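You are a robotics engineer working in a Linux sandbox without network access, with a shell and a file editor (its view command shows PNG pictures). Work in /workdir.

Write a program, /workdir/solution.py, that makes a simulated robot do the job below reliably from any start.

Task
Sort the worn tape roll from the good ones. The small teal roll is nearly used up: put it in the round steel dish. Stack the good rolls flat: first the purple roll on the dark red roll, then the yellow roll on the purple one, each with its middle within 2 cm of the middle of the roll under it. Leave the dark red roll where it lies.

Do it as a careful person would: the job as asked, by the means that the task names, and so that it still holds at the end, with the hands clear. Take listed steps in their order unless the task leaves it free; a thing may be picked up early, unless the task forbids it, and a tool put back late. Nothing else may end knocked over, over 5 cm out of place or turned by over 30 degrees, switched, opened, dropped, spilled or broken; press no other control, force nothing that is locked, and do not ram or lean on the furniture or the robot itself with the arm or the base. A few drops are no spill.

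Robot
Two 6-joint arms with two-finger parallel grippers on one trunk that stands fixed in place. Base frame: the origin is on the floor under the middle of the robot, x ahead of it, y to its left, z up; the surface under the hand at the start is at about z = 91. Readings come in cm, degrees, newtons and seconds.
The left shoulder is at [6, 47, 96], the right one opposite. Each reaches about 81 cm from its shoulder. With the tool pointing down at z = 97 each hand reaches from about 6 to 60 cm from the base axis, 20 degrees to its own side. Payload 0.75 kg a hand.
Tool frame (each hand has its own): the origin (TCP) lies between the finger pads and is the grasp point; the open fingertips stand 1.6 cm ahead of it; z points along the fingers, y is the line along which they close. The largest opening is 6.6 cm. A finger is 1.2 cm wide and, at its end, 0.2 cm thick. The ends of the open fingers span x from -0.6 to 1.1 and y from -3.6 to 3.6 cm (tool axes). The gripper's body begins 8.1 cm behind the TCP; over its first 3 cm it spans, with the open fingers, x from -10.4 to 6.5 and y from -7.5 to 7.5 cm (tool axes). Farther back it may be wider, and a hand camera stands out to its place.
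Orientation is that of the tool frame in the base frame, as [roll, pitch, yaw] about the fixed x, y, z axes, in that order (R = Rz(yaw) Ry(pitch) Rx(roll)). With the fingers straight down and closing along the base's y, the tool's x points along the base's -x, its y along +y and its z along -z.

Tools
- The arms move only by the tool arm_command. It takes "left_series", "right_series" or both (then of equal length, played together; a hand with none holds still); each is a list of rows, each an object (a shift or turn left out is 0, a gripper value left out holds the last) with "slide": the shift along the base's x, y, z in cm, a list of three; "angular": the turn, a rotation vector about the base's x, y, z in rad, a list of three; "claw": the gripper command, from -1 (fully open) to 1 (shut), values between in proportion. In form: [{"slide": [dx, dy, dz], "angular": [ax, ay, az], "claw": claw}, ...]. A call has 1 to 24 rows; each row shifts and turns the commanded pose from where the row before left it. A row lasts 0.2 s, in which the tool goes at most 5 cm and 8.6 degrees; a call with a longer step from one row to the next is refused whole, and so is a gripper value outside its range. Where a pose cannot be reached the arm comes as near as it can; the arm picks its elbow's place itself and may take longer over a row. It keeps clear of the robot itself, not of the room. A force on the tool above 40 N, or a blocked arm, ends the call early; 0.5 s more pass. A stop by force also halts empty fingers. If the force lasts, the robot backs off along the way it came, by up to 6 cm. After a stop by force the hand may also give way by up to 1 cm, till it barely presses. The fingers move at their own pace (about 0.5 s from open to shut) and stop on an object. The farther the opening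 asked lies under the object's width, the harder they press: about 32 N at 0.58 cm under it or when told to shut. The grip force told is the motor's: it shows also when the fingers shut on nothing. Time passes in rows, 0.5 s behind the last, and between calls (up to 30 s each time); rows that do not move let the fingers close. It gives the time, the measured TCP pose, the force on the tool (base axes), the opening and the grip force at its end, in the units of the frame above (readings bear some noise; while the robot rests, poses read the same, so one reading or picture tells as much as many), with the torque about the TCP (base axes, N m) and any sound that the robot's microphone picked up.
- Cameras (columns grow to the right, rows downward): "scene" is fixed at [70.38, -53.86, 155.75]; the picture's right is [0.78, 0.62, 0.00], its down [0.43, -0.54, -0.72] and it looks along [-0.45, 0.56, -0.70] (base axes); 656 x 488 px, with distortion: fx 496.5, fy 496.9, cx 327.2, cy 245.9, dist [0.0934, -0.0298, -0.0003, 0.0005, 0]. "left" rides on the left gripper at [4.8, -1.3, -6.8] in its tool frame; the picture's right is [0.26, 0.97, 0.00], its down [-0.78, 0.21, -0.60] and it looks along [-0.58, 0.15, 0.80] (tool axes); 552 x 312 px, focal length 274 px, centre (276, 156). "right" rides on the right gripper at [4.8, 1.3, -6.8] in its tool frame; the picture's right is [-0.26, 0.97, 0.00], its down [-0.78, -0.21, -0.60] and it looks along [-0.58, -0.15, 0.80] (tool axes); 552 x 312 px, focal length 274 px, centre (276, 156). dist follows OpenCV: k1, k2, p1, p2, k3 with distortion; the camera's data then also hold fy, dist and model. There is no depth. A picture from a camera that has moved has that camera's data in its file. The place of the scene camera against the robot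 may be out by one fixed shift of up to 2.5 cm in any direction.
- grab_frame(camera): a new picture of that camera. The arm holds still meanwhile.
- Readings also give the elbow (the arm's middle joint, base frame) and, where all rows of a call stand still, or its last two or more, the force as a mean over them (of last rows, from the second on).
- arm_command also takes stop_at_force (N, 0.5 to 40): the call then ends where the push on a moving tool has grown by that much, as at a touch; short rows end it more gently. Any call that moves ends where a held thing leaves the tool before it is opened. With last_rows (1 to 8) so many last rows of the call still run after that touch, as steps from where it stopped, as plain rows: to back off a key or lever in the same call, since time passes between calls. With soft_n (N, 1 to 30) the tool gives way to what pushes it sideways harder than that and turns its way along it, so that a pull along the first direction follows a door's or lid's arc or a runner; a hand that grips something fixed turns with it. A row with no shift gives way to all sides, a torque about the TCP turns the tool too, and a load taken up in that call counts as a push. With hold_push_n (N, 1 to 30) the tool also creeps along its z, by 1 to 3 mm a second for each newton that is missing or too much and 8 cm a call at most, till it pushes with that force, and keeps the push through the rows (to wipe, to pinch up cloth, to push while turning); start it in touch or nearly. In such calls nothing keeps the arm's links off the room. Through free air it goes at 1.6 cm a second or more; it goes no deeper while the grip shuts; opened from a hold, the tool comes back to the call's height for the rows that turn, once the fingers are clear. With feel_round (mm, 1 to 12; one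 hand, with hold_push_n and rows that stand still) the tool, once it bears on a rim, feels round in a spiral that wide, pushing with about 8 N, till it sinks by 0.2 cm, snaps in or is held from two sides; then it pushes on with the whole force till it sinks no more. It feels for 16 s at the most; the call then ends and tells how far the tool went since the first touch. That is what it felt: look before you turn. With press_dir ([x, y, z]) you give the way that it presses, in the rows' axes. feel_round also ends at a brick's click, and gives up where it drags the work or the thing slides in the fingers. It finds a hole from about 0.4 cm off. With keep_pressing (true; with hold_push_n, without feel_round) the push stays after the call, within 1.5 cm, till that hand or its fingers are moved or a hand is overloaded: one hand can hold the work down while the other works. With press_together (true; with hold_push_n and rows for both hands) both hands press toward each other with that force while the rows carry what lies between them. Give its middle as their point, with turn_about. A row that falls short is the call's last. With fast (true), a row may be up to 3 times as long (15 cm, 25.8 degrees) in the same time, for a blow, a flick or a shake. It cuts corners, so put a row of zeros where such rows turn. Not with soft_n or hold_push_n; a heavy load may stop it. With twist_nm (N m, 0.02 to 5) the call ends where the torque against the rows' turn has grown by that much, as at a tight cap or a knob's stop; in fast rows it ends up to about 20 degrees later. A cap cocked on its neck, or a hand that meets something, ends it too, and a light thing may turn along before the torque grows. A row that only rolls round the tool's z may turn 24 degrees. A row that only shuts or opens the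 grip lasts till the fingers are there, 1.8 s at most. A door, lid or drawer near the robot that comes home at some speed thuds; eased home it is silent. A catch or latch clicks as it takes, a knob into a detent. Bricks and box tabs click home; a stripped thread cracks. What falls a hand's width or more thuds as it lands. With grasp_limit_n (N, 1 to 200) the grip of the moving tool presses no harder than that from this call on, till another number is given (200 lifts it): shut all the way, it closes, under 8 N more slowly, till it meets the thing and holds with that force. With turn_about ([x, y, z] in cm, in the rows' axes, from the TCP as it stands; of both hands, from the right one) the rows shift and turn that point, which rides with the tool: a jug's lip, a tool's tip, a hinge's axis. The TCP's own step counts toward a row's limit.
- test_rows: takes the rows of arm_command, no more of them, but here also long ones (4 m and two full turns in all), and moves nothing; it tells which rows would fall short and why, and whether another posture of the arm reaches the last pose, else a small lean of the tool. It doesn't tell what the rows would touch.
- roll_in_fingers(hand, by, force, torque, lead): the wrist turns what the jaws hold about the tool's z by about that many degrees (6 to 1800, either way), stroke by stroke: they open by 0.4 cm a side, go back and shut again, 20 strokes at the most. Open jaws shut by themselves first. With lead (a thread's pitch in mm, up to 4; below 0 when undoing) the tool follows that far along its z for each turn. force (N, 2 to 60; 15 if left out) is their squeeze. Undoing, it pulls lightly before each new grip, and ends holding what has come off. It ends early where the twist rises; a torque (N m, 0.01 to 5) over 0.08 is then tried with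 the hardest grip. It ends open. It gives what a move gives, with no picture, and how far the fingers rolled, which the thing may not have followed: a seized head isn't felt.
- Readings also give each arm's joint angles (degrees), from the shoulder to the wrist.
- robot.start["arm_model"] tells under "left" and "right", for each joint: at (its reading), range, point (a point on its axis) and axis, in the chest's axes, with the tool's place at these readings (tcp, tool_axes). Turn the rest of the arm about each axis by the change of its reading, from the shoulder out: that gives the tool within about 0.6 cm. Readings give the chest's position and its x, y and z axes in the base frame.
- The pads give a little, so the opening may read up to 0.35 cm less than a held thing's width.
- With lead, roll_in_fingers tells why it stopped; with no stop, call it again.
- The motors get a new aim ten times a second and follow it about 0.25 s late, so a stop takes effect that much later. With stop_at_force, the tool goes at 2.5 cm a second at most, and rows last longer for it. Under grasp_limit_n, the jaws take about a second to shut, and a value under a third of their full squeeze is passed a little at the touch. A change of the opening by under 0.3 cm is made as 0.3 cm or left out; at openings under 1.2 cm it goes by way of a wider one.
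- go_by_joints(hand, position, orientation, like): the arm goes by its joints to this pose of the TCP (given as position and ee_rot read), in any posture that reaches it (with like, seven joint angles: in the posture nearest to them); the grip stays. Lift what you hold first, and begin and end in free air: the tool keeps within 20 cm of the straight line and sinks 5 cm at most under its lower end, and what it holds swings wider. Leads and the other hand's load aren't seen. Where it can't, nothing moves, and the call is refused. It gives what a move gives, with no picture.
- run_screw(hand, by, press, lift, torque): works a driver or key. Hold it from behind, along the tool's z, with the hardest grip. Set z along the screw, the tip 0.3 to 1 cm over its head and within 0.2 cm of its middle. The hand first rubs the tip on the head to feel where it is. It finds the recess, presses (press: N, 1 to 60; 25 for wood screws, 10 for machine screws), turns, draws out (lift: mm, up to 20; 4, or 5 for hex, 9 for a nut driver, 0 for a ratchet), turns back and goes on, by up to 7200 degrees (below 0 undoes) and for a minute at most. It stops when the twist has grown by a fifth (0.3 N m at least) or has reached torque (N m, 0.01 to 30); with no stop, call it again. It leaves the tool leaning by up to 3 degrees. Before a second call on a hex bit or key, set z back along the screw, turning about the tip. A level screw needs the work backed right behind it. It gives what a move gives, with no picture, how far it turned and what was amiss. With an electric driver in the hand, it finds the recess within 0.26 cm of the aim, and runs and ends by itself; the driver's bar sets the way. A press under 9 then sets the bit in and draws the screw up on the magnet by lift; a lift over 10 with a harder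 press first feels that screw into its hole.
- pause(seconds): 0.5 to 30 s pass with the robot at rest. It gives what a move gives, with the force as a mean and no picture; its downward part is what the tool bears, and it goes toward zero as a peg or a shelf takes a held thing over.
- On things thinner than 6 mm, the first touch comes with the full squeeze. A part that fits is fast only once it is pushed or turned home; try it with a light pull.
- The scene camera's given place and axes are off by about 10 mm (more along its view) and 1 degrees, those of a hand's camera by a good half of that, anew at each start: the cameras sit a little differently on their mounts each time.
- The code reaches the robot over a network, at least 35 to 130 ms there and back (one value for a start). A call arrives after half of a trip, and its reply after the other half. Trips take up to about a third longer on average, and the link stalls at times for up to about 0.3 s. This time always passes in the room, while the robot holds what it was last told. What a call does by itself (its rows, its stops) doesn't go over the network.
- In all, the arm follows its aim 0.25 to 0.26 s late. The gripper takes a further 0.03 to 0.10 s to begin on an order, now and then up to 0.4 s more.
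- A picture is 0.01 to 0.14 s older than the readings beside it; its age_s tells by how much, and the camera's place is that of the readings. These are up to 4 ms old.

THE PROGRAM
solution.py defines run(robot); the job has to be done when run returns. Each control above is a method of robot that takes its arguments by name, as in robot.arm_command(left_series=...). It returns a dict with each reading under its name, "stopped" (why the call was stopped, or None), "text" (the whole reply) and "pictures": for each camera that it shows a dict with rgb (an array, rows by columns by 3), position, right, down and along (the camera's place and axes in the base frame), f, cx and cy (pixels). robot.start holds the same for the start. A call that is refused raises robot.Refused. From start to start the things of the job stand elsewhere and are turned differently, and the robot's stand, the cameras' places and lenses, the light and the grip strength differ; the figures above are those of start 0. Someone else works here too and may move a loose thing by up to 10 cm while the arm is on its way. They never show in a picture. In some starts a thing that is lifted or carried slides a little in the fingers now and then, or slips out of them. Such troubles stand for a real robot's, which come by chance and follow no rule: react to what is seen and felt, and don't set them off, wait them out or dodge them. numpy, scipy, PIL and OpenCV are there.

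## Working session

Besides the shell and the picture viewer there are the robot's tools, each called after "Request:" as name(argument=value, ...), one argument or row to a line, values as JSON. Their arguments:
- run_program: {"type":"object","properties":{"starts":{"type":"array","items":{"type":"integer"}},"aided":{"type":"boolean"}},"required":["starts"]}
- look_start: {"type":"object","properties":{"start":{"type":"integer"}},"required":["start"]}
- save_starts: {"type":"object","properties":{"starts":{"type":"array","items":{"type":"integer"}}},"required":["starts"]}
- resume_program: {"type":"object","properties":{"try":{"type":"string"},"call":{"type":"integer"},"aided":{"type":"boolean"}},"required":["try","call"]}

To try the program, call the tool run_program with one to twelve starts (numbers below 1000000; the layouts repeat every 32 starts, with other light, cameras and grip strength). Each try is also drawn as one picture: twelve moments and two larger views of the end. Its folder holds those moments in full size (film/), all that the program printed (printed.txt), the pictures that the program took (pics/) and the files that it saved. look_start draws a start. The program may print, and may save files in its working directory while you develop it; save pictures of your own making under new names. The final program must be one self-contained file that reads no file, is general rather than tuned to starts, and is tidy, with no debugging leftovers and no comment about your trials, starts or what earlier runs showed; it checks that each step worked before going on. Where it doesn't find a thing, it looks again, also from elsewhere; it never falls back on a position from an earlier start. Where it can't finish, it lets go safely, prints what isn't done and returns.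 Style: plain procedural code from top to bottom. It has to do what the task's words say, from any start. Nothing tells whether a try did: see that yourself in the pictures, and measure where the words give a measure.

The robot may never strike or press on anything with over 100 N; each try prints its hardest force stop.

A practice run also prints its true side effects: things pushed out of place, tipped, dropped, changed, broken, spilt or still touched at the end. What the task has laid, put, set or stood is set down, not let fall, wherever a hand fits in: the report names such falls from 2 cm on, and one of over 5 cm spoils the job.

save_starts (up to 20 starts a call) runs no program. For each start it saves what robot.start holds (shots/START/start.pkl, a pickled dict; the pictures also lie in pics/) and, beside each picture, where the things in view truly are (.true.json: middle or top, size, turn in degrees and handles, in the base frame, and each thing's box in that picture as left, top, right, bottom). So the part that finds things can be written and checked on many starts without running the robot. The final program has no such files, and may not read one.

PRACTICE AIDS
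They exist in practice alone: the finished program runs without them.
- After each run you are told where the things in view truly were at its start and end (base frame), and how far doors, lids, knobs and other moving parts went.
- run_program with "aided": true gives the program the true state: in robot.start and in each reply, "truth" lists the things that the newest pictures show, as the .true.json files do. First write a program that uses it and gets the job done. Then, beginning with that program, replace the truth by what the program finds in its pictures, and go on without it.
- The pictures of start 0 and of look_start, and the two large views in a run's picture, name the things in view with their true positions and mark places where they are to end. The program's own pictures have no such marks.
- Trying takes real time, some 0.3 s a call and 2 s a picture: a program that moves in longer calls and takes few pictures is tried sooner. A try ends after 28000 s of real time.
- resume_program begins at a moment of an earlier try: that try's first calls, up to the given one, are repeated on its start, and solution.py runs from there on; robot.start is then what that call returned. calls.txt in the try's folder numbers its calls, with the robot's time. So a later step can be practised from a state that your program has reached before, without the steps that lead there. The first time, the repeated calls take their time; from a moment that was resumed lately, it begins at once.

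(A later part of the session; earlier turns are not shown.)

```bash
cd /workdir && cat dev/wrap.py dev/build.sh dev/common.py dev/t_start.py && cat runs/004_start0/printed.txt | cut -c1-260
```

```text
# ======== development wrapper
import pickle as _pk, time as _tm, traceback as _tb
_LOG = []
_NAMES = {6.7: 'teal', 7.8: 'yellow', 8.3: 'purple', 9.2: 'red'}
_TRUTH = {}
_T = [0.0]
def _named(things):
    out = {}
    for x in things or []:
        if x['name'] == 'tape roll':
            out[_NAMES[min(_NAMES, key=lambda d: abs(d - max(x['size'])))]] = x
        elif 'dish' in x['name']:
            out['dish'] = x
    return out
def _f(v):
    if isinstance(v, np.ndarray): return '[' + ' '.join(f'{a:.2f}' for a in v.ravel()) + ']'
    if isinstance(v, (float, np.floating)): return f'{v:.2f}'
    return str(v)
def trace(kind, world, *args):
    if kind == 'look':
        source, seen, raw = args
        parts = []
        for n, (p, v, m) in raw.items():
            q = seen.get(n, p); s = f"{n}{'*' if n == world['held'] else ''}{'' if n in seen else '(no)'} {v:.2g}/{m}" if n == 'dish' else f"{n}{'*' if n == world['held'] else ''} {v}/{m}"
            s += f" ({q[0]:.1f},{q[1]:.1f},{q[2]:.1f}" + (f";{q[3]:.0f},{q[4]:.0f})" if q[3] or q[4] else f"|{p[2]-q[2]:.1f},{p[3]:.0f},{p[4]:.0f})")
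            if n in _TRUTH:
                t = _TRUTH[n]; d = q[:3] - t['centre'] - np.array([0, 0, 2.1 if n == 'dish' else 1.2])
                s += f" d({d[0]:.1f},{d[1]:.1f},{d[2]:.1f})" + (f" T{t['tilt']}" if t['tilt'] else '')
            parts.append(s)
        print(f"{_T[0]:.0f}s #{len(_LOG)} look {source} e{np.round(world['error'][source],1).tolist()}", ' '.join(parts))
    else:
        print(f"{_T[0]:.0f}s #{len(_LOG)} {kind}", *[_f(a) for a in args], 'open', list(world['opening'].values()))
class _Proxy:
    def __init__(self, robot):
        self.r = robot; self.start = robot.start; self.Refused = robot.Refused
        _TRUTH.update(_named(self.start.get('truth')))
    def __getattr__(self, name):
        def call(**kw):
            rep = getattr(self.r, name)(**kw)
            _LOG.append((name, kw, rep)); _T[0] = rep.get('time', _T[0])
            if rep.get('truth'): _TRUTH.update(_named(rep['truth']))
            if rep.get('stopped'): print(f"{_T[0]:.0f}s #{len(_LOG)} STOP", rep['stopped'])
            extra = [k for k in rep if any(w in k for w in ('sound', 'short', 'heard', 'hear'))]
            if extra: print(f"{_T[0]:.0f}s #{len(_LOG)} NOTE", {k: rep[k] for k in extra})
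            return rep
        return call
_run = run
def run(robot):
    t = _tm.process_time()
    try:
        _run(_Proxy(robot))
    except Exception:
        print(_tb.format_exc())
    print('cpu', round(_tm.process_time() - t, 1))
    if not getattr(robot, 'replay', False):
        _pk.dump((robot.start, _LOG), open('log.pkl', 'wb'))
#!/bin/sh
cat /workdir/dev/core.py /workdir/dev/wrap.py > /workdir/solution.py
import pickle, json, numpy as np, cv2
NAMES={6.7:'teal',7.8:'yellow',8.3:'purple',9.2:'red'}
def load(s): return pickle.load(open(f'/workdir/shots/{s}/start.pkl','rb'))
def named(things):
    out={}
    for x in things:
        if x['name']=='tape roll':
            k=min(NAMES,key=lambda d:abs(d-max(x['size'])))
            out[NAMES[k]]=x
        elif 'dish' in x['name']: out['dish']=x
    return out
def truth(s,c='scene'): return named(json.load(open(f'/workdir/shots/{s}/pics/000_{c}.true.json'))['things'])
import sys; sys.path.insert(0,'/workdir')
from common import *
import solution as S, time
X=pickle.load(open('mountX.pkl','rb'))
class R: pass
quiet=len(sys.argv)<2
tr=S.trace; info=[]
if quiet: S.trace=lambda kind,w,*a: info.append((kind,a))
for s in (range(32) if quiet else map(int,sys.argv[1:])):
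    r=R(); r.start=load(s); T=truth(s); S._TRUTH.update(T); info.clear(); t=time.time()
    w=S.start_world(r)
    if quiet:
        raw=info[-1][1][2]
        print(s,'%.1fs'%(time.time()-t),'mount',[round(float(np.linalg.norm(w['mount'][h]['shift']-X[2*s+i,:3])),2) for i,h in enumerate(('left','right'))],[round(float(a[2]),2) for k,a in info if k=='mount'],
          ' '.join(f"{k}:{S.apart(w['things'][k],T[k]['centre']):.1f}" if k in w['things'] else k+':NONE' for k in ('teal','purple','yellow','red','dish')),'scene',{k[0]:(round(v[1],2),v[2]) for k,v in raw.items()})
0s #0 mount right [0.45 -0.30 0.00] 0.30 open [6.6, 6.6]
0s #0 look right e[-0.0, 0.0, 0.3, 1.5, -1.4, -0.0] purple 41/7 (38.5,-18.7,91.1;7,-5) d(0.2,0.5,-2.3) yellow 130/12 (43.1,-31.7,93.4|-0.4,-2,2) d(-0.0,-0.3,0.0)
0s #0 mount left [-0.15 0.45 0.63] 0.31 open [6.6, 6.6]
0s #0 look left e[-0.0, -0.0, -0.1, 1.9, -0.8, -0.0] teal 53/0 (28.6,-2.5,93.4|0.4,-2,2) d(-0.6,-0.3,0.0)
0s #0 look scene e[-0.3, 2.8, 1.3, 1.0, -0.2, 0.3] red 134/1 (44.5,-5.7,93.4|-1.0,-1,0) d(-0.4,-0.3,0.0) purple 109/5 (37.8,-19.3,93.0;0,-0) d(-0.5,-0.1,-0.4) yellow 107/31 (42.9,-31.8,93.4|-0.3,-0,0) d(-0.2,-0.4,0.0) teal 115/19 (28.8,-2.6,93.4|-0.0,-5,0) d(-
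8s #3 look left e[-0.2, -0.0, -0.4, 3.2, -0.7, -0.1] teal 127/9 (29.1,-2.5,93.4|0.3,-3,1) d(-0.1,-0.3,0.0)
8s #3 plan teal dish left 15 [39.00 16.75 93.90 0.00 0.00] open [6.6, 6.6]
10s #5 look left e[0.0, 0.1, -0.3, 3.2, -0.7, -0.1] teal 103/3 (28.9,-2.6,93.4|-0.1,0,-0) d(-0.3,-0.4,0.0)
15s #12 look left e[0.0, 0.1, -0.3, 2.9, -0.4, -0.1] teal 87/7 (28.9,-2.7,93.4|-0.0,0,-0) d(-0.3,-0.5,0.0)
15s #12 grip off [0.01 0.02 0.06] open [6.6, 4.01]
20s #16 look left e[0.0, 0.1, -0.3, 2.9, -0.4, -0.1] teal* 75/13 (28.7,-2.8,99.3;-0,-0) d(-0.4,-0.5,-0.1)
26s #20 look left e[0.0, 0.1, -0.3, 2.9, -0.4, -0.1] teal* 62/10 (39.1,16.8,99.7;1,-2) d(-0.1,-0.4,0.0) T1
26s #21 look right e[0.0, -0.0, 2.6, 1.5, 6.5, -0.0] red 47/2 (43.4,-4.6,95.8|-1.0,-1,-8) d(-1.5,0.8,2.4) teal* 78/3 (37.0,17.6,101.6;-4,7) d(-2.2,0.4,1.9) T1 dish 0.46/0 (36.5,18.2,95.2|0.0,0,0) d(-3.2,1.4,0.0)
26s #21 aim [-0.39 0.71 -1.91 0.00 0.00] open [6.6, 1.27]
31s #23 STOP stopped in row 3 (left hand): the force on the tool changed by as much as was asked; the commanded pose now lies on the row's line, as far along as the tool got
32s #24 lower 2.67 2.73 [4.4, -4.2, 8.2] None open [6.6, 1.27]
33s #25 lower 2.73 2.72 [3.8, -3.0, 13.5] None open [6.6, 1.27]
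34s #26 lower 2.72 2.66 [5.3, -3.5, 20.0] None open [6.6, 1.27]
35s #27 lower 2.66 2.66 [4.5, -2.6, 24.9] None open [6.6, 1.27]
42s #32 look right e[0.0, -0.0, 2.8, 1.9, 2.1, -0.1] teal 73/56 (37.9,19.1,96.3|-0.7,-1,5) d(-1.1,1.6,1.5) dish 0.52/0 (38.8,19.2,95.2|0.0,0,0) d(-1.0,2.4,0.0)
42s #32 offset teal [-0.86 -0.15 2.40 0.00 0.00] open [6.6, 2.98]
45s #34 look left e[-0.1, 0.2, -1.0, 2.6, 1.0, -0.1] teal 107/7 (38.9,17.6,93.9|0.9,3,-2) d(-0.1,0.1,-0.9)
45s #34 plan teal dish left 15 [38.75 19.25 93.90 0.00 0.00] open [6.6, 6.58]
49s #39 look left e[0.0, 0.3, -1.2, 2.0, 0.9, -0.1] teal 67/5 (38.8,17.3,93.9|0.2,2,0) d(-0.2,-0.2,-0.9)
53s #44 look left e[0.0, 0.3, -1.1, 1.7, 0.8, -0.0] teal 62/7 (38.8,17.2,93.9|-0.1,0,-0) d(-0.2,-0.3,-0.9)
53s #44 grip off [0.17 0.10 -0.03] open [6.6, 3.96]
57s #48 look left e[0.0, 0.3, -1.1, 1.7, 0.8, -0.0] teal* 65/10 (38.7,17.0,99.8;-2,-0) d(-0.2,-0.2,-0.9)
62s #52 look left e[0.0, 0.3, -1.1, 1.7, 0.8, -0.0] teal* 68/10 (38.6,19.3,99.6;0,0) d(-0.2,-0.4,-1.0) T1
62s #53 look right e[0.0, -0.0, 2.8, 1.9, 2.1, -0.1] dish 0.53/0 (38.5,19.0,95.2|0.0,0,0) d(-1.2,2.1,0.0)
62s #53 aim [-0.25 -0.25 0.00 0.00 0.00] open [6.6, 1.18]
67s #56 lower 0.62 0.20 [1.8, -2.0, 8.0] None open [6.6, 1.18]
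68s #57 lower 0.20 -0.04 [3.3, -3.5, 13.6] None open [6.6, 1.18]
69s #58 lower -0.04 -0.06 [5.1, -3.9, 20.5] None open [6.6, 1.18]
75s #63 look right e[0.1, -0.1, 2.7, 2.2, 1.9, -0.1] teal 74/57 (37.6,20.6,96.3|0.2,-2,0) d(-1.2,1.6,1.5) dish 0.43/0 (38.8,19.0,95.2|0.0,0,0) d(-1.0,2.1,0.0)
75s #63 offset teal [-1.11 1.56 2.40 0.00 0.00] open [6.6, 2.98]
78s #65 look left e[-0.1, 0.3, -1.2, 1.6, 0.8, -0.0] teal 109/6 (38.8,18.9,93.9|0.2,0,1) d(-0.0,-0.1,-0.9)
78s #65 plan teal dish left 15 [38.75 19.00 93.90 0.00 0.00] open [6.6, 6.58]
81s #68 look left e[0.0, 0.3, -1.2, 1.2, 0.5, -0.0] teal 71/17 (38.6,18.8,93.9|-0.0,1,1) d(-0.2,-0.2,-0.9)
85s #73 look left e[0.0, 0.3, -1.1, 1.4, 0.6, -0.0] teal 61/17 (38.6,18.8,93.9|-0.1,-1,-0) d(-0.2,-0.2,-0.9)
85s #73 grip off [0.11 0.24 -0.10] open [6.6, 3.96]
89s #77 look left e[0.0, 0.3, -1.1, 1.4, 0.6, -0.0] teal* 71/10 (38.5,18.5,99.8;-1,-1) d(-0.3,-0.3,-0.9)
92s #80 look left e[0.0, 0.3, -1.1, 1.4, 0.6, -0.0] teal* 73/11 (38.7,18.9,100.1;-1,-0) d(-0.2,-0.3,-0.9)
92s #81 look right e[0.2, -0.2, 3.0, 1.9, 9.4, -0.2] red 28/1 (43.1,-4.4,95.8|0.7,1,-9) d(-1.8,1.0,2.4) dish 0.53/0 (36.2,18.8,95.2|0.0,0,0) d(-3.5,1.9,0.0)
92s #81 aim [-2.50 -0.25 0.00 0.00 0.00] open [6.6, 1.2]
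94s #83 look left e[0.0, 0.3, -1.1, 1.4, 0.6, -0.0] teal* 71/8 (38.8,18.8,101.8;-0,0) d(-0.2,-0.4,-1.0) T1
96s #87 look left e[0.0, 0.3, -1.1, 1.4, 0.6, -0.0] teal* 75/9 (36.0,18.8,101.8;-0,-0) d(-0.2,-0.3,-1.0) T1
96s #88 look right e[0.2, -0.2, 3.0, 1.9, 9.4, -0.2] dish 0.5/0 (36.8,18.8,95.2|0.0,0,0) d(-3.0,1.9,0.0)
96s #88 aim [0.50 0.00 0.00 0.00 0.00] open [6.6, 1.2]
103s #91 lower 0.71 0.33 [6.5, -2.8, 11.2] None open [6.6, 1.2]
104s #92 lower 0.33 -0.07 [3.8, -3.0, 13.7] None open [6.6, 1.2]
105s #93 lower -0.07 -0.10 [4.5, -2.8, 25.5] None open [6.6, 1.2]
111s #98 look right e[0.2, -0.2, 2.7, 2.0, 2.0, -0.2] red 31/5 (45.2,-4.6,95.1;-3,7) d(0.3,0.8,1.7) teal 77/56 (35.5,19.9,96.3|0.3,-1,7) d(-1.0,1.2,1.5) dish 0.38/0 (37.2,17.2,95.2|0.0,0,0) d(-1.4,0.1,0.0)
111s #98 offset teal [-1.76 2.69 2.40 0.00 0.00] open [6.6, 3.0]
114s #100 look left e[-0.1, 0.3, -1.1, 1.6, 0.9, -0.0] teal 111/19 (36.4,18.6,93.9|0.0,-0,-0) d(-0.1,-0.1,-0.9)
114s #100 plan teal dish left 15 [37.25 17.25 93.90 0.00 0.00] open [6.6, 6.6]
117s #103 look left e[0.0, 0.3, -1.2, 1.4, 0.1, -0.0] teal 76/23 (36.2,18.4,93.9|0.1,0,1) d(-0.3,-0.3,-0.9)
120s #107 look left e[0.0, 0.3, -1.2, 1.4, 0.1, -0.0] teal 67/22 (35.5,18.4,94.0;-0,-10) d(-0.4,-0.3,-1.1) T10
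120s #107 grip off [-0.44 0.15 -0.49] open [6.6, 3.98]
124s #111 look left e[0.0, 0.3, -1.2, 1.4, 0.1, -0.0] teal* 76/9 (36.1,18.1,99.7;-3,-3) d(-0.3,-0.2,-1.0) T2
129s #115 look left e[0.0, 0.3, -1.2, 1.4, 0.1, -0.0] teal* 67/15 (37.4,17.0,99.4;-0,0) d(-0.2,-0.3,-1.1) T2
129s #116 look right e[0.2, -0.2, 2.7, 2.0, 2.0, -0.2] dish 0.5/0 (37.0,18.2,95.2|0.0,0,0) d(-1.2,1.4,0.0)
129s #116 aim [-0.25 1.00 0.00 0.00 0.00] open [6.6, 1.39]
134s #119 lower 0.77 0.45 [1.6, -2.2, 7.2] None open [6.6, 1.37]
134s #120 lower 0.45 -0.08 [2.1, -2.4, 6.6] None open [6.6, 1.37]
135s #121 lower -0.08 -0.15 [1.6, -0.6, 11.9] None open [6.6, 1.37]
141s #126 look right e[0.2, -0.2, 2.7, 2.0, 1.8, -0.3] teal 72/58 (36.2,19.8,96.3|0.1,-1,0) d(-1.1,1.4,1.5) dish 0.49/0 (37.0,19.0,95.2|0.0,0,0) d(-1.2,2.2,0.0)
141s #126 offset teal [-0.76 0.80 2.40 0.00 0.00] open [6.6, 2.98]
145s #128 look left e[-0.1, 0.3, -1.3, 1.5, 0.3, -0.0] teal 110/6 (37.4,18.3,93.9|0.2,0,0) d(0.1,-0.1,-0.9)
145s #128 plan teal dish left 15 [37.00 19.00 93.90 0.00 0.00] open [6.6, 6.58]
147s #131 look left e[0.1, 0.4, -1.2, 1.3, -0.0, -0.0] teal 74/14 (37.2,18.2,93.9|-0.1,1,1) d(-0.1,-0.2,-0.9)
151s #135 look left e[0.1, 0.3, -1.1, 1.3, 0.3, -0.0] teal 63/17 (37.2,18.2,93.9|-0.1,-0,-0) d(-0.1,-0.2,-0.9)
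151s #135 grip off [-0.12 0.19 -0.12] open [6.6, 3.96]
155s #139 look left e[0.1, 0.3, -1.1, 1.3, 0.3, -0.0] teal* 70/13 (37.4,17.7,99.8;-1,-1) d(-0.2,-0.2,-1.0)
159s #143 look left e[0.1, 0.3, -1.1, 1.3, 0.3, -0.0] teal* 69/16 (36.8,19.2,99.4;-0,0) d(-0.1,-0.3,-0.9) T2
159s #144 look right e[0.2, -0.2, 2.7, 2.0, 1.8, -0.3] dish 0.51/0 (37.5,18.8,95.2|0.0,0,0) d(-0.7,1.9,0.0)
159s #144 aim [0.50 -0.25 0.00 0.00 0.00] open [6.6, 1.44]
164s #147 lower 0.57 0.20 [3.1, -2.1, 6.8] None open [6.6, 1.42]
165s #148 lower 0.20 -0.04 [3.4, -1.3, 11.3] None open [6.6, 1.42]
166s #149 lower -0.04 -0.07 [4.6, -3.0, 20.5] None open [6.6, 1.42]
172s #154 look right e[0.2, -0.2, 2.7, 2.0, 1.8, -0.3] teal 76/54 (37.0,20.5,96.3|-0.0,-0,-0) d(-1.0,1.4,1.5) dish 0.47/0 (37.2,18.8,95.2|0.0,0,0) d(-1.0,1.9,0.0)
172s #154 offset teal [-0.28 1.72 2.40 0.00 0.00] open [6.6, 3.02]
175s #156 look left e[-0.1, 0.3, -1.3, 1.2, 0.2, -0.0] teal 107/4 (38.1,19.0,93.9|0.3,1,2) d(0.1,-0.1,-0.9)
175s #156 plan teal dish left 15 [37.25 18.75 93.90 0.00 0.00] open [6.6, 6.6]
178s #159 look left e[0.1, 0.3, -1.2, 1.0, 0.1, -0.0] teal 67/17 (37.9,18.9,93.9|-0.1,1,-0) d(-0.1,-0.2,-0.9)
181s #163 look left e[0.1, 0.3, -1.1, 1.1, 0.6, -0.0] teal 62/19 (37.9,18.8,93.9|-0.1,-0,-1) d(-0.1,-0.3,-0.9)
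181s #163 grip off [0.03 0.13 -0.10] open [6.6, 4.01]
185s #167 look left e[0.1, 0.3, -1.1, 1.1, 0.6, -0.0] teal* 75/11 (37.9,18.7,100.0;-1,-1) d(-0.1,-0.3,-1.0) T1
189s #171 look left e[0.1, 0.3, -1.1, 1.1, 0.6, -0.0] teal* 74/12 (37.1,18.6,99.9;-0,-0) d(-0.1,-0.3,-0.9) T1
189s #172 look right e[0.2, -0.2, 2.7, 2.0, 1.8, -0.3] dish 0.52/0 (37.2,18.2,95.2|0.0,0,0) d(-1.0,1.4,0.0)
189s #172 aim [0.00 -0.50 0.00 0.00 0.00] open [6.6, 1.44]
196s #177 lower 0.58 0.50 [-2.7, 3.9, 3.2] None open [6.6, 1.44]
202s #182 look right e[0.1, -0.1, 2.5, 2.1, 1.7, -0.3] teal 72/54 (36.5,19.6,96.3|0.2,-1,-0) d(-1.0,1.4,1.5) dish 0.5/0 (37.2,19.0,95.2|0.0,0,0) d(-1.0,2.2,0.0)
202s #182 offset teal [-0.71 0.57 2.40 0.00 0.00] open [6.6, 3.02]
204s #184 look right e[0.2, 0.1, 3.0, 2.8, -0.8, -0.2] purple 122/0 (38.4,-19.3,95.8|-0.6,-1,3) d(0.1,-0.1,2.4)
204s #184 plan purple red right 15 [45.16 -4.63 97.54 0.00 0.00] open [6.6, 3.02]
206s #187 look right e[-0.0, 0.1, 2.8, 2.3, -1.0, -0.2] purple 77/1 (38.6,-19.4,95.8|0.2,1,0) d(0.3,-0.2,2.4)
210s #191 look right e[-0.0, 0.1, 2.8, 2.0, -1.4, -0.2] purple 71/1 (38.6,-19.4,95.8|-0.1,0,1) d(0.3,-0.2,2.4)
210s #191 grip off [-0.06 -0.17 -0.08] open [4.01, 3.02]
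213s #195 look right e[-0.0, 0.1, 2.8, 2.0, -1.4, -0.2] purple* 63/3 (38.8,-19.2,99.8;-1,0) d(0.4,-0.2,2.4)
218s #199 look right e[-0.0, 0.1, 2.8, 2.0, -1.4, -0.2] purple* 68/2 (45.2,-4.2,99.1;-0,-0) d(0.4,-0.2,2.5) T1
218s #200 look left e[-0.0, 0.4, -0.9, 1.5, 0.8, 0.1] teal 33/1 (37.9,18.9,96.3|-0.6,-1,1) d(0.4,0.7,1.5)
218s #201 look scene e[0.3, 2.8, 1.4, 1.0, -0.2, 0.2] red 35/31 (44.9,-5.6,93.4|-0.0,-0,-0) d(0.0,-0.2,0.0) purple* 83/10 (44.8,-4.0,96.5;-1,-0) d(0.0,-0.1,-0.1) T1 yellow 111/30 (43.4,-31.8,93.4|-0.0,0,0) d(0.3,-0.4,0.0) teal 84/47 (37.0,19.2,93.9|-0.5,-4,-0)
218s #201 aim [0.00 0.00 0.00 0.00 0.00] open [1.75, 6.6]
220s #202 STOP stopped in row 2 (right hand): the force on the tool changed by as much as was asked; the commanded pose now lies on the row's line, as far along as the tool got
221s #203 lower 0.71 0.79 [2.6, 3.3, 5.5] None open [1.75, 6.6]
226s #207 look left e[-0.1, 0.3, -0.8, 0.4, 1.1, -1.5] purple 113/16 (45.1,-3.7,95.8|-0.3,1,0) d(0.2,0.3,0.0) yellow 64/6 (43.2,-31.5,93.4|-0.3,2,-2) d(0.1,-0.1,0.0) teal 28/0 (38.0,18.4,96.3|-0.4,-0,0) d(0.5,0.2,1.5)
229s #209 look right e[-0.0, -0.2, 2.1, 2.8, -0.8, -3.2] red 57/28 (45.2,-4.7,95.8|0.6,-0,-1) d(0.3,0.7,2.4) purple 131/9 (45.1,-3.3,98.2|0.4,-1,-0) d(0.2,0.7,2.4) teal 79/46 (37.8,20.8,96.3|-0.5,-1,-2) d(0.3,2.6,1.5)
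229s #209 offset purple [-0.05 1.38 0.00 0.00 0.00] open [6.55, 6.6]
231s #211 look right e[-0.1, 0.0, 2.6, 6.4, -1.2, -2.9] red 46/16 (45.2,-4.7,95.8|-0.6,-8,-0) d(0.3,0.7,2.4) purple 131/1 (45.2,-3.4,98.2|-0.9,-0,2) d(0.3,0.6,2.4)
231s #211 plan purple red right 15 [45.23 -4.75 98.20 0.00 0.00] open [6.55, 6.6]
233s #213 look right e[-0.1, 0.1, 2.8, 4.5, -1.4, -2.7] purple 80/6 (45.2,-4.3,98.2|-0.2,3,0) d(0.3,-0.3,2.4)
238s #218 look right e[-0.0, 0.2, 2.8, 2.2, -1.2, -2.5] purple 78/0 (45.2,-4.4,98.2|-0.0,2,-0) d(0.3,-0.4,2.4)
238s #218 grip off [-0.05 -0.16 0.12] open [3.96, 6.6]
240s #221 look right e[-0.0, 0.2, 2.8, 2.2, -1.2, -2.5] purple* 68/1 (45.1,-4.3,99.9;-1,-0) d(0.3,-0.4,2.4)
243s #224 look right e[-0.0, 0.2, 2.8, 2.2, -1.2, -2.5] purple* 67/2 (45.4,-4.6,100.2;0,-0) d(0.3,-0.4,2.4)
243s #225 look left e[-0.1, 0.3, -0.7, 0.5, 1.1, -1.4] purple* 81/3 (45.3,-4.0,97.6;1,-1) d(0.2,0.2,-0.2) teal 31/0 (37.9,18.5,96.3|-0.2,-0,-0) d(0.4,0.3,1.5)
243s #226 look scene e[0.4, 3.0, 1.5, 1.0, -0.2, 0.1] red 52/12 (45.1,-5.4,93.4|0.0,0,0) d(0.2,-0.0,0.0) purple* 83/5 (45.3,-4.3,98.0;-0,-0) d(0.2,-0.1,0.2) yellow 111/30 (43.5,-31.6,93.4|0.0,0,0) d(0.4,-0.2,0.0) teal 82/41 (37.1,19.4,93.9|-0.5,-4,-0) d(-0.4,1
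243s #226 aim [0.00 0.00 0.00 0.00 0.00] open [1.75, 6.6]
246s #228 lower 0.73 0.56 [15.5, 18.1, 1.8] None open [1.75, 6.6]
247s #229 lower 0.56 0.03 [17.6, 20.2, 2.9] None open [1.75, 6.6]
248s #230 lower 0.03 0.05 [15.5, 18.3, 4.8] None open [1.75, 6.6]
254s #234 look left e[-0.1, 0.3, -0.6, 0.6, 1.1, -1.4] purple 132/8 (45.0,-4.3,95.8|-0.2,-0,-0) d(0.2,0.2,0.0) yellow 75/9 (43.2,-31.6,93.4|-0.1,1,0) d(0.1,-0.2,0.0)
257s #236 look right e[-0.0, -0.6, 2.6, 1.8, -0.3, -3.4] red 38/38 (45.2,-5.1,95.8|0.6,2,2) d(0.3,0.3,2.4) purple 132/9 (45.0,-4.1,98.2|0.5,0,0) d(0.2,0.4,2.4) yellow 41/5 (43.4,-31.1,95.8|-0.6,-6,-3) d(0.3,0.3,2.4) teal 79/44 (37.8,20.4,96.3|0.4,-1,-2) d(0.3,
257s #236 offset purple [-0.19 1.03 0.00 0.00 0.00] open [6.55, 6.6]
259s #238 look right e[0.1, -0.1, 3.0, 2.1, -1.0, -3.2] yellow 124/2 (43.1,-31.4,95.8|-0.5,-1,2) d(0.0,0.0,2.4)
259s #238 plan yellow purple right 15 [45.00 -4.10 100.60 0.00 0.00] open [6.55, 6.6]
261s #241 look right e[-0.1, 0.1, 2.4, 1.4, -5.5, -3.0] yellow 65/27 (43.4,-31.5,95.8|0.3,1,5) d(0.3,-0.1,2.4)
265s #245 look right e[-0.1, 0.1, 2.4, 1.4, -5.5, -3.0] 
265s #245 grip off [0.00 -0.16 0.08] open [3.96, 6.6]
269s #249 look right e[-0.1, 0.1, 2.4, 1.4, -5.5, -3.0] yellow* 47/32 (43.5,-31.2,102.7;-5,-6) d(0.1,-0.0,2.4)
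274s #253 look right e[-0.1, 0.1, 2.4, 1.4, -5.5, -3.0] yellow* 59/16 (45.2,-3.9,102.4;1,2) d(0.5,-0.3,2.6) T10
274s #254 look left e[-0.1, 0.3, -0.4, 1.1, 1.1, -1.2] teal 45/0 (37.9,18.7,96.3|-0.6,-2,3) d(0.4,0.5,1.5)
274s #255 look scene e[0.8, 2.7, 1.2, 1.0, -0.2, 0.1] red 28/8 (45.7,-6.0,93.4|0.0,-0,0) d(0.8,-0.6,0.0) purple 42/13 (44.2,-3.2,93.4|0.0,0,0) d(-0.6,1.3,-2.4) yellow* 78/10 (45.7,-4.5,100.0;1,8) d(1.0,-0.9,0.2) T10 teal 69/27 (37.6,18.8,93.9|-0.5,-4,-0) d(0.1
274s #255 aim [0.00 0.00 0.00 0.00 0.00] open [1.25, 6.6]
276s #256 STOP stopped in row 2 (right hand): the force on the tool changed by as much as was asked; the commanded pose now lies on the row's line, as far along as the tool got
277s #257 lower 1.34 1.26 [3.8, 3.5, 5.6] None open [1.25, 6.6]
278s #258 lower 1.26 0.78 [4.2, 4.6, 7.5] None open [1.25, 6.6]
279s #259 lower 0.78 -0.00 [16.9, 17.1, 13.7] None open [1.34, 6.6]
280s #260 lower -0.00 -0.25 [15.6, 17.1, 14.7] None open [1.37, 6.6]
285s #264 look left e[-0.1, 0.4, -0.4, 0.7, 1.3, -0.9] purple 139/5 (45.0,-4.6,95.8|0.2,1,0) d(0.4,0.1,0.0) yellow 120/11 (36.0,-13.1,93.4|-0.6,-1,0) d(0.3,0.3,0.0) T180 teal 40/1 (37.8,18.7,96.3|0.1,-1,1) d(0.3,0.5,1.5)
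285s #264 offset yellow [-9.05 -8.59 -4.80 0.00 0.00] open [2.98, 6.6]
287s #266 look right e[-0.2, 0.2, 2.8, 2.2, -3.6, -2.7] yellow 121/1 (36.1,-13.3,95.8|-0.3,-2,-3) d(0.4,0.1,2.4) T180
287s #266 plan yellow purple right 15 [45.01 -4.56 98.20 0.00 0.00] open [6.58, 6.6]
289s #268 look right e[-0.0, 0.3, 2.5, 2.1, -1.5, -2.5] yellow 77/13 (36.0,-13.5,95.8|0.4,-0,-3) d(0.3,-0.1,2.4) T180
293s #273 look right e[-0.0, 0.2, 2.7, 2.8, 1.7, -2.3] yellow 66/9 (36.0,-13.5,95.8|0.0,-1,-3) d(0.3,-0.1,2.4) T180
293s #273 grip off [0.00 0.03 -0.08] open [3.96, 6.6]
296s #277 look right e[-0.0, 0.2, 2.7, 2.8, 1.7, -2.3] yellow* 58/20 (36.0,-13.2,100.4;-3,-0) d(0.3,-0.2,2.4) T180
302s #283 look right e[-0.0, 0.2, 2.7, 2.8, 1.7, -2.3] yellow* 56/20 (45.1,-4.2,100.7;-1,-2) d(0.3,-0.2,2.4) T179
302s #284 look left e[-0.1, 0.4, -0.3, 0.8, 1.3, -0.8] yellow* 77/27 (45.1,-3.5,98.8;3,-1) d(0.3,0.5,0.5) T179 teal 33/1 (37.9,18.6,96.3|-0.2,-1,0) d(0.4,0.4,1.5)
302s #285 look scene e[1.3, 1.6, 1.9, 1.1, -0.1, 0.0] purple 31/23 (44.3,-4.2,93.4|-0.0,0,-0) d(-0.3,0.5,-2.4) yellow* 92/5 (46.2,-6.1,99.3;-0,-2) d(1.4,-2.1,1.0) T179 teal 78/45 (37.8,18.5,93.9|-0.5,-4,-0) d(0.3,0.3,-0.9)
302s #285 aim [0.00 0.00 0.00 0.00 0.00] open [1.66, 6.6]
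306s #287 STOP stopped in row 3 (right hand): the force on the tool changed by as much as was asked; the commanded pose now lies on the row's line, as far along as the tool got
307s #288 lower 2.23 2.25 [10.9, 12.2, 11.3] None open [1.68, 6.6]
308s #289 lower 2.25 2.27 [11.2, 11.9, 14.7] None open [1.68, 6.6]
309s #290 lower 2.27 2.28 [10.9, 10.7, 15.8] None open [1.68, 6.6]
310s #291 lower 2.28 2.29 [8.2, 8.6, 19.0] None open [1.68, 6.6]
315s #296 look left e[-0.0, 0.4, -0.7, 0.2, 1.4, -0.8] yellow 129/10 (45.1,-4.0,98.2|0.3,2,-0) d(0.4,0.2,0.0) T180 teal 31/0 (37.8,18.5,96.3|0.4,-0,0) d(0.3,0.3,1.5)
318s #298 look right e[0.1, -0.5, 2.6, 2.2, 0.6, -3.6] red 34/15 (45.1,-4.8,95.8|-0.1,-0,1) d(0.2,0.6,2.4) yellow 132/12 (44.8,-3.9,100.8;-0,1) d(0.1,0.3,2.6) T180 teal 81/43 (37.8,21.1,96.3|0.8,-1,1) d(0.3,2.9,1.5)
320s #300 look right e[0.1, -0.5, 2.6, 2.2, 0.6, -3.6] yellow 117/8 (44.9,-5.1,100.3;-5,1) d(0.2,-0.9,2.1) T180
320s #300 plan yellow purple right 15 [45.01 -4.56 98.20 0.00 0.00] open [6.58, 6.6]
322s #302 look right e[0.1, -0.5, 2.6, 2.2, 0.6, -3.6] yellow 72/20 (45.1,-5.3,100.7;-3,1) d(0.4,-1.1,2.5) T180
325s #306 look right e[0.1, -0.5, 2.6, 2.2, 0.6, -3.6] yellow 65/20 (45.2,-5.2,100.6;-1,-1) d(0.5,-1.0,2.4) T180
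325s #306 grip off [0.19 0.09 -0.26] open [3.96, 6.6]
328s #309 look right e[0.1, -0.5, 2.6, 2.2, 0.6, -3.6] yellow* 61/20 (45.0,-5.1,103.2;-2,-3) d(0.5,-0.9,2.4) T179
332s #313 look right e[0.1, -0.5, 2.6, 2.2, 0.6, -3.6] yellow* 61/20 (45.1,-4.5,102.4;-1,0) d(0.5,-1.0,2.5) T178
332s #314 look left e[-0.1, 0.4, -1.8, 6.6, 1.1, -0.6] teal 51/4 (37.9,20.8,93.9|0.7,-5,4) d(0.4,2.6,-0.9)
332s #315 look scene e[1.5, 2.0, 3.0, 1.2, -0.1, 0.0] purple 49/22 (45.1,-4.6,95.8|-0.0,-0,0) d(0.4,0.1,0.0) yellow* 93/15 (46.2,-5.2,102.1;-0,0) d(1.6,-1.7,2.2) T178 teal 72/51 (37.4,20.3,93.9|-0.0,-3,-2) d(-0.1,2.1,-0.9)
332s #315 aim [0.00 0.00 0.00 0.00 0.00] open [1.63, 6.6]
334s #316 STOP stopped in row 4 (right hand): the force on the tool changed by as much as was asked; the commanded pose now lies on the row's line, as far along as the tool got
335s #317 lower 2.77 2.34 [5.5, 4.1, 5.0] None open [1.61, 6.6]
336s #318 lower 2.34 2.32 [11.9, 13.9, 14.1] None open [1.61, 6.6]
337s #319 lower 2.32 2.33 [9.0, 12.0, 17.0] None open [1.61, 6.6]
338s #320 lower 2.33 2.33 [9.4, 12.2, 19.7] None open [1.61, 6.6]
343s #324 look left e[-0.1, 0.3, -3.6, -1.3, 1.1, -0.6] yellow 131/10 (45.3,-3.4,95.8|-0.1,8,-0) d(0.6,-0.0,-2.4) T180
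345s #326 look right e[0.2, -0.6, 2.2, 2.5, 0.5, -3.6] red 35/14 (45.4,-5.0,95.5;11,4) d(0.5,0.4,2.1) purple 39/28 (44.8,-4.2,98.2|0.5,-0,3) d(0.1,0.4,2.4) yellow 133/11 (45.0,-2.9,100.4;0,1) d(0.3,0.5,2.2) T180 teal 80/48 (37.9,20.7,96.3|0.2,-1,-0) d(0.4,2.5,
345s #326 offset yellow [0.13 1.25 -0.20 0.38 0.57] open [6.6, 6.6]
347s #328 look right e[0.2, -0.6, 2.2, 2.5, 0.5, -3.6] yellow 121/5 (45.0,-4.2,99.9;-5,2) d(0.3,-0.8,1.7) T180
347s #328 plan yellow purple right 15 [44.84 -4.16 100.60 0.00 0.00] open [6.6, 6.6]
351s #333 look right e[0.2, -0.6, 2.2, 2.5, 0.5, -3.6] yellow 69/20 (45.2,-4.5,100.3;-4,-1) d(0.5,-1.1,2.1) T180
355s #338 look right e[0.2, -0.6, 2.2, 2.5, 0.5, -3.6] yellow 63/21 (45.3,-4.4,100.1;-1,-1) d(0.6,-1.0,1.9) T180
355s #338 grip off [0.24 0.01 -0.16] open [4.01, 6.6]
359s #342 look right e[0.2, -0.6, 2.2, 2.5, 0.5, -3.6] purple 41/24 (46.1,-7.4,95.0;7,16) d(1.4,-2.8,-0.8) yellow* 60/25 (45.1,-4.2,103.5;-2,-3) d(0.5,-1.0,1.9) T178
362s #346 look right e[0.2, -0.6, 2.2, 2.5, 0.5, -3.6] yellow* 60/23 (44.7,-4.1,102.1;-0,0) d(0.5,-1.1,2.0) T178
362s #347 look left e[-0.1, 0.3, -3.6, -1.3, 1.1, -0.6] teal 64/3 (37.9,17.5,91.8;-7,7) d(0.4,-0.7,-3.0)
362s #348 look scene e[1.5, 2.2, 2.9, 1.2, -0.1, -0.0] red 30/7 (45.7,-5.5,93.4|0.0,0,0) d(0.8,-0.1,0.0) purple 57/22 (44.5,-2.9,93.3;-11,0) d(-0.2,1.7,-2.5) yellow* 97/11 (45.7,-4.4,102.0;1,0) d(1.5,-1.4,1.9) T178 teal 68/54 (37.5,20.2,93.9|-0.5,-2,-0) d(-0.0
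362s #348 aim [-0.31 1.26 -4.88 0.00 0.00] open [1.56, 6.6]
365s #349 STOP stopped in row 6 (right hand): the force on the tool changed by as much as was asked; the commanded pose now lies on the row's line, as far along as the tool got
366s #350 lower 4.47 4.64 [0.0, 0.5, 3.3] None open [1.56, 6.6]
367s #351 lower 4.64 4.48 [6.6, 5.7, 9.1] None open [1.56, 6.6]
368s #352 lower 4.48 4.45 [10.1, 13.0, 17.7] None open [1.56, 6.6]
369s #353 lower 4.45 4.46 [11.1, 13.5, 19.7] None open [1.56, 6.6]
374s #357 look left e[-0.0, 0.2, -3.7, -1.3, 1.3, -0.5] yellow 141/3 (44.7,-2.9,95.8|0.2,1,-1) d(0.4,-0.3,-2.4) T180 teal 60/3 (37.9,17.7,91.7;-7,6) d(0.4,-0.5,-3.1)
376s #359 look right e[0.1, -0.5, 2.1, 2.6, 0.4, -3.5] red 32/10 (45.2,-5.0,96.0;12,4) d(0.3,0.4,2.6) purple 67/16 (44.9,-3.9,98.2|0.2,-2,1) d(0.1,0.6,2.4) yellow 122/21 (44.5,-2.1,100.6;1,0) d(0.2,0.5,2.4) T180 teal 78/51 (37.8,21.4,96.3|-0.0,0,-0) d(0.3,3.2,
376s #359 offset yellow [-0.37 1.71 0.02 0.67 0.49] open [6.6, 6.6]
378s #361 look right e[0.1, -0.1, 2.9, 2.9, 0.4, -3.3] purple 50/23 (44.9,-4.9,98.2|-0.8,-6,1) d(0.1,-0.4,2.4) yellow 112/18 (44.6,-3.0,100.6;-2,4) d(0.3,-0.4,2.4) T180
378s #361 plan yellow purple right 20 [44.88 -4.86 100.60 0.00 0.00] open [6.6, 6.6]
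380s #363 look right e[0.1, -0.1, 2.9, 2.9, 0.4, -3.3] yellow 80/10 (44.7,-3.1,101.0;-3,-2) d(0.4,-0.5,2.8) T180
385s #369 look right e[0.1, -0.1, 2.9, 2.9, 0.4, -3.3] yellow 66/29 (44.8,-3.1,100.8;-2,-2) d(0.5,-0.5,2.6) T180
385s #369 grip off [0.07 0.00 -0.42] open [4.01, 6.6]
388s #372 look right e[0.1, -0.1, 2.9, 2.9, 0.4, -3.3] yellow* 59/27 (44.8,-2.9,103.1;-5,-3) d(0.4,-0.5,2.6) T179
392s #376 look right e[0.1, -0.1, 2.9, 2.9, 0.4, -3.3] yellow* 61/27 (44.9,-4.8,102.6;-1,1) d(0.5,-0.5,2.5) T176
392s #377 look left e[-0.0, 0.2, -3.4, -0.9, 1.1, -0.5] teal 44/3 (37.8,17.5,93.9|-0.8,-2,2) d(0.3,-0.7,-0.9)
392s #378 look scene e[1.4, 0.9, 1.8, 1.2, -0.0, -0.0] red 28/10 (46.0,-7.5,93.4|0.0,0,0) d(1.1,-2.1,0.0) purple 39/19 (44.6,-4.8,93.4|0.0,0,6) d(-0.2,-0.3,-2.4) yellow* 93/8 (46.1,-7.5,101.5;4,1) d(1.7,-3.2,1.4) T176 teal 78/52 (37.9,17.7,93.9|-0.5,-2,-0) d(0
392s #378 aim [0.00 0.00 0.00 0.00 0.00] open [1.49, 6.6]
394s #380 lower 0.74 0.44 [16.4, 17.1, 3.0] None open [1.49, 6.6]
395s #381 lower 0.44 0.44 [13.0, 15.5, 5.9] None open [1.49, 6.6]
400s #385 look left e[-0.0, 0.1, -3.5, -0.7, 1.2, -0.4] yellow 122/19 (44.7,-5.4,95.8|0.3,0,-0) d(0.4,-0.6,-2.4) T180 teal 41/6 (37.8,17.6,93.9|-0.3,-1,1) d(0.3,-0.6,-0.9)
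403s #387 look right e[0.1, -0.1, 2.8, 2.9, 0.4, -3.3] yellow 139/5 (44.5,-4.0,100.9;-0,1) d(0.2,0.8,2.7) T180 teal 80/47 (37.8,21.7,96.3|0.5,-2,-0) d(0.3,3.5,1.5)
404s #389 look right e[0.1, -0.1, 2.8, 2.9, 0.4, -3.3] yellow 121/11 (44.5,-5.1,100.5;-3,4) d(0.2,-0.3,2.3) T180
404s #389 plan yellow purple right 15 [44.88 -4.86 100.60 0.00 0.00] open [6.6, 6.6]
407s #392 look right e[0.1, -0.1, 2.8, 2.9, 0.4, -3.3] yellow 78/20 (44.7,-5.4,100.7;-0,2) d(0.4,-0.6,2.5) T180
411s #397 look right e[0.1, -0.1, 2.8, 2.9, 0.4, -3.3] yellow 64/18 (44.8,-5.3,100.8;-1,-2) d(0.5,-0.5,2.6) T180
411s #397 grip off [0.14 0.06 -0.12] open [3.98, 6.6]
414s #400 look right e[0.1, -0.1, 2.8, 2.9, 0.4, -3.3] yellow* 59/18 (44.6,-5.2,103.1;-3,-1) d(0.5,-0.6,2.6) T180
417s #403 look right e[0.1, -0.1, 2.8, 2.9, 0.4, -3.3] yellow* 60/17 (45.0,-4.8,102.7;-0,-0) d(0.5,-0.5,2.5) T177
417s #404 look left e[-0.0, 0.1, -3.2, -0.4, 1.1, -0.3] teal 43/3 (37.8,17.7,93.9|-0.7,-2,1) d(0.3,-0.5,-0.9)
417s #405 look scene e[1.4, 0.8, 1.8, 1.2, -0.0, 0.0] red 28/8 (46.1,-7.6,93.4|0.0,0,0) d(1.2,-2.2,0.0) purple 42/11 (44.5,-4.8,93.4|0.0,3,0) d(-0.3,-0.3,-2.4) yellow* 88/10 (46.5,-8.1,102.2;-0,0) d(2.0,-3.8,2.0) T177 teal 79/48 (38.0,17.7,93.9|-0.0,-4,-0) d(0
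417s #405 aim [0.00 0.00 0.00 0.00 0.00] open [1.46, 6.6]
420s #407 lower 0.45 0.31 [16.0, 18.0, 5.0] None open [1.46, 6.6]
426s #411 look left e[-0.0, 0.1, -3.3, -0.2, 1.2, -0.3] yellow 115/24 (44.7,-5.0,95.8|0.3,1,-0) d(0.3,-0.5,-2.4) T180 teal 40/3 (37.8,17.7,93.9|-0.1,-1,1) d(0.3,-0.5,-0.9)
428s #413 look right e[0.1, -0.1, 2.8, 2.8, 0.3, -3.3] red 38/31 (45.2,-4.4,95.8|0.4,8,2) d(0.3,1.0,2.4) yellow 144/0 (44.5,-3.7,100.9;-0,0) d(0.1,0.8,2.7) T180 teal 80/55 (37.8,21.5,96.3|-0.1,-0,-1) d(0.3,3.3,1.5)
cpu 32.0
```

```bash
cd /workdir && sed -n 255,440p dev/core.py
```

```text
    outer, core = ROLLS[name]["outer"], ROLLS[name]["core"]
    scores = []
    for pixels in planes.values():
        tape, seen = sample(maps["tape"][name], pixels), 1 - sample(maps["hidden"][name], pixels, 1)
        score = 0
        for weight, inner_radius, outer_radius, least in ((1, core, outer, 0.5), (-1.5, -1, core - 0.3, 0.2),
                                                          (-0.6, outer + 0.3, outer + 1.5, 0.2)):
            kernel = band(inner_radius, outer_radius)[0]
            score = score + weight * band_mean(tape, kernel) / np.maximum(band_mean(seen, kernel), least)
        scores.append(score)
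    scores, guesses = np.array(scores), []
    for _ in range(2):
        level, i, j = np.unravel_index(scores.argmax(), scores.shape)
        if scores[level, i, j] > 0.15:
            guesses.append(np.array([GRID_X[i, j], GRID_Y[i, j], list(planes)[level], 0, 0]))
        scores[:, np.hypot(GRID_X - GRID_X[i, j], GRID_Y - GRID_Y[i, j]) < outer] = 0
    return guesses


def find_dish(camera, maps):
    """Find the place where edges run along the dish's rim and floor. Gives it and its rating."""
    score = 0
    for radius, height in DISH_CIRCLES:
        pixels = plane_pixels(camera, TABLE + height)
        plane = cv2.GaussianBlur(sample(maps["light"], pixels), (0, 0), 0.6)
        grey = sample((maps["saturation"] < 0.3).astype(np.float32), pixels) > 0.5
        gx, gy = cv2.Scharr(plane, -1, 0, 1) / 32, cv2.Scharr(plane, -1, 1, 0) / 32
        weight = cv2.erode(grey.astype(np.float32), np.ones((3, 3))) / (gx * gx + gy * gy + 0.012 ** 2)
        kernel, angle = band(radius - 0.2, radius + 0.2)
        score = score + (band_mean((gx * gx - gy * gy) * weight, kernel * np.cos(2 * angle))
                         + band_mean(2 * gx * gy * weight, kernel * np.sin(2 * angle))) / len(DISH_CIRCLES)
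    i, j = np.unravel_index(score.argmax(), score.shape)
    return np.array([GRID_X[i, j], GRID_Y[i, j], TABLE + DISH_HEIGHT, 0, 0]), float(score[i, j])


# ---------------------------------------------------------------- the map of things

def resting_height(world, pose):
    """The height of the top of a roll that lies flat about there."""
    dish = world["things"].get("dish")
    floor = TABLE + (DISH_FLOOR if dish is not None and apart(pose, dish) < 4.5 else 0)
    return floor + HEIGHT * np.clip(round((pose[2] - floor) / HEIGHT), 1, 3)


def settle_camera(world, source, stated, pivot, fits):
    """Refine a camera's error from the rolls that lie flat, and those rolls' places with it."""
    flat = {name: fit for name, fit in fits.items() if name != world["held"]
            and np.hypot(*fit["pose"][3:]) < 9 and abs(fit["pose"][2] - resting_height(world, fit["pose"])) < 1.1}
    if not flat:
        return
    tops = [resting_height(world, fit["pose"]) for fit in flat.values()]
    before, fresh = world["error"][source], source not in world["settled"]
    if source == "scene":
        bound, drift = np.array([2.5, 2.5, 2.5, 1, 1, 1]), np.array([0.5, 0.5, 0.5, 0.3, 0.3, 0.3])
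    else:
        bound, drift = np.array([0.7, 0.7, 1, 3, 3, 3]), np.array([0.4, 0.4, 0.4, 1, 1, 1])

    def residuals(x):
        camera = corrected(stated, pivot, x[:6])
        parts = [x[:6] / bound, (x[:6] - before) / (bound if fresh else drift)]
        for (name, fit), place, top in zip(flat.items(), x[6:].reshape(-1, 2), tops):
            parts.append(0.6 * edge_errors(camera, name, np.r_[place, top, 0, 0], fit["edges"]))
            if name in world["things"]:
                parts.append((place - world["things"][name][:2]) / world["doubt"][name])
        return np.concatenate(parts)

    x = np.concatenate([before] + [fit["pose"][:2] for fit in flat.values()])
    for scale in (4.0, 1.0):
        x = solve(residuals, x, scale)
    old, new = corrected(stated, pivot, before), corrected(stated, pivot, x[:6])
    spin = new["axes"].T @ old["axes"]
    for fit in fits.values():
        fit["pose"] = roll_pose(new["at"] + spin @ (fit["pose"][:3] - old["at"]), spin @ tilt_matrix(fit["pose"])[:, 2])
    for fit, place, top in zip(flat.values(), x[6:].reshape(-1, 2), tops):
        fit["pose"] = np.r_[place, top, 0, 0]
    world["error"][source] = x[:6]
    world["settled"].add(source)


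def look(world, source, picture=None, dish=False):
    """Find what one picture shows and enter it in the map. Gives the poses of what it found."""
    if picture is None:
        picture = world["robot"].grab_frame(camera=source)["pictures"][source]
    stated, maps, things = camera_of(picture), colour_maps(picture["rgb"]), world["things"]
    if source == "scene":
        pivot = stated["at"] + stated["axes"][2] * (TABLE - stated["at"][2]) / stated["axes"][2, 2]
        levels, slack = (1,), np.array([5, 5, 0.1, 0.5, 0.5])
    else:
        mount = world["mount"][source]
        axes = stated["axes"].T @ mount["axes"]
        pivot = stated["at"] - axes @ mount["at"]
        world["read"][source] = pivot, axes
        stated["at"] = stated["at"] + axes @ mount["shift"]
        levels, slack = (1, 2, 3), np.array([5, 5, 1.5, 4, 4])
    camera = corrected(stated, pivot, world["error"][source])
    planes = {TABLE + HEIGHT * level: plane_pixels(camera, TABLE + HEIGHT * level) for level in levels}

    fits = {}
    for name in ROLLS:
        if maps["tape"][name].sum() < 60:
            continue
        if name == world["held"]:
            guesses = [held_pose(world)]
            guesses += [guesses[0] + shift for shift in ([1, 0, 0, 0, 0], [-1, 0, 0, 0, 0], [0, 1, 0, 0, 0], [0, -1, 0, 0, 0])
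                        if source != world["holder"]]
        else:
            guesses = roll_guesses(maps, name, planes) + ([things[name]] if name in things else [])
        tried = [fit for fit in (fit_roll(camera, maps, name, guess, slack) for guess in guesses) if fit]
        if tried:
            fits[name] = max(tried, key=lambda fit: fit["votes"] - 0.5 * fit["missing"])
    raw = {name: (fit["pose"], fit["votes"], fit["missing"]) for name, fit in fits.items()}
    settle_camera(world, source, stated, pivot, fits)
    seen = {name: fit["pose"] for name, fit in fits.items()}
    if dish:
        place, rating = find_dish(corrected(stated, pivot, world["error"][source]), maps)
        raw["dish"] = place, rating, 0
        if rating > 0.25:
            seen["dish"] = place

    for name, pose in seen.items():
        rough = source == "scene"
        if name != world["held"] and not (rough and name in things and apart(pose, things[name]) < 2):
            things[name], world["doubt"][name] = pose, 2.0 if rough else 0.4
    trace("look", world, source, seen, raw)
    return seen


# ---------------------------------------------------------------- moving the arms

def note(world, reply):
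    for hand in SIDE:
        world["read"][hand] = (np.array(reply[hand + "_position"], float),
                               Rotation.from_euler("xyz", reply[hand + "_ee_rot"], degrees=True).as_matrix())
        world["opening"][hand] = reply[hand + "_opening"]
    return reply


def hand_pose(world, hand):
    """Where the hand truly is: its reading, put right by what its camera has shown."""
    (position, axes), error = world["read"][hand], world["error"][hand]
    return position + error[:3], turn(error[3:]) @ axes


def held_pose(world):
    position, axes = hand_pose(world, world["holder"])
    top, up = world["in_hand"]
    return roll_pose(position + axes @ top, axes @ up)


def hand_axes(world, hand, place, lean):
    """The hand's working orientation at a place, skewed off the arm's plane to keep the wrist in range."""
    way = place[:2] - world["shoulder"][hand][:2]
    heading = np.degrees(np.arctan2(way[1], way[0])) + SIDE[hand] * SKEW
    return turn(heading * UP) @ turn([0, -lean, 0]) @ np.diag([1.0, -1.0, -1.0])


def grip_pose(world, hand, name, pose, lean):
    """The hand's pose with the roll's wall between its fingers, on the side nearer the robot."""
    tilt = tilt_matrix(pose)
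    axes = tilt @ hand_axes(world, hand, pose, lean)
    ahead = SIDE[hand] * np.cross(tilt[:, 2], SIDE[hand] * axes[:, 1])
    wall = (ROLLS[name]["outer"] + ROLLS[name]["core"] - 0.2) / 2
    tip = (pose[:3] - SIDE[hand] * wall * axes[:, 1] - GRIP_DEPTH * tilt[:, 2]
           + 0.7 * GRIP_DEPTH * np.tan(np.radians(lean + 3)) * ahead)
    return tip - axes @ FINGERTIP, axes


def within_reach(world, hand, position, axes):
    return 24 < np.linalg.norm(position - WRIST * axes[:, 2] - world["shoulder"][hand]) < ARM_REACH


def view_pose(world, hand, place, slant, distance):
    """A pose from which the hand's camera sees the place above its fingers, slant degrees off the vertical."""
    for slant in np.arange(slant, 56, 4):
        axes = hand_axes(world, hand, place, slant + 22)
        ray = hand_axes(world, hand, place, slant)[:, 2]
        position = place[:3] - distance * ray - axes @ world["mount"][hand]["at"]
        if within_reach(world, hand, position, axes):
            break
    return position, axes


def park_pose(world, hand):
    shoulder = world["shoulder"][hand]
    position = np.array([shoulder[0] + 27, shoulder[1] + 10 * SIDE[hand], TABLE + 22])
    return position, hand_axes(world, hand, position, 25)
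```

```bash
cd /workdir && ls runs/004_start0 runs/004_start0/pics | head -150; ls runs/004_start0/film
```

```text
runs/004_start0:
calls.txt
film
film.png
pics
printed.txt
solution.py

runs/004_start0/pics:
000_left.json
000_left.png
000_right.json
000_right.png
000_scene.json
000_scene.png
004_left.json
004_left.png
006_left.json
006_left.png
014_left.json
014_left.png
019_left.json
019_left.png
024_left.json
024_left.png
025_right.json
025_right.png
039_right.json
039_right.png
041_left.json
041_left.png
047_left.json
047_left.png
053_left.json
053_left.png
057_left.json
057_left.png
062_left.json
062_left.png
063_right.json
063_right.png
075_right.json
075_right.png
078_left.json
078_left.png
081_left.json
081_left.png
087_left.json
087_left.png
091_left.json
091_left.png
095_left.json
095_left.png
096_right.json
096_right.png
098_left.json
098_left.png
103_left.json
103_left.png
104_right.json
104_right.png
116_right.json
116_right.png
119_left.json
119_left.png
122_left.json
122_left.png
127_left.json
127_left.png
131_left.json
131_left.png
136_left.json
136_left.png
137_right.json
137_right.png
148_right.json
148_right.png
151_left.json
151_left.png
154_left.json
154_left.png
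158_left.json
158_left.png
163_left.json
163_left.png
167_left.json
167_left.png
168_right.json
168_right.png
180_right.json
180_right.png
182_left.json
182_left.png
185_left.json
185_left.png
190_left.json
190_left.png
194_left.json
194_left.png
198_left.json
198_left.png
199_right.json
199_right.png
211_right.json
211_right.png
213_right.json
213_right.png
216_right.json
216_right.png
220_right.json
220_right.png
225_right.json
225_right.png
229_right.json
229_right.png
230_left.json
230_left.png
231_scene.json
231_scene.png
237_left.json
237_left.png
239_right.json
239_right.png
242_right.json
242_right.png
244_right.json
244_right.png
249_right.json
249_right.png
252_right.json
252_right.png
256_right.json
256_right.png
257_left.json
257_left.png
258_scene.json
258_scene.png
266_left.json
266_left.png
268_right.json
268_right.png
271_right.json
271_right.png
274_right.json
274_right.png
278_right.json
278_right.png
282_right.json
282_right.png
287_right.json
00_0s.png
01_23s.png
02_47s.png
03_84s.png
04_107s.png
05_137s.png
06_170s.png
07_211s.png
08_244s.png
09_320s.png
10_382s.png
11_430s.png
```

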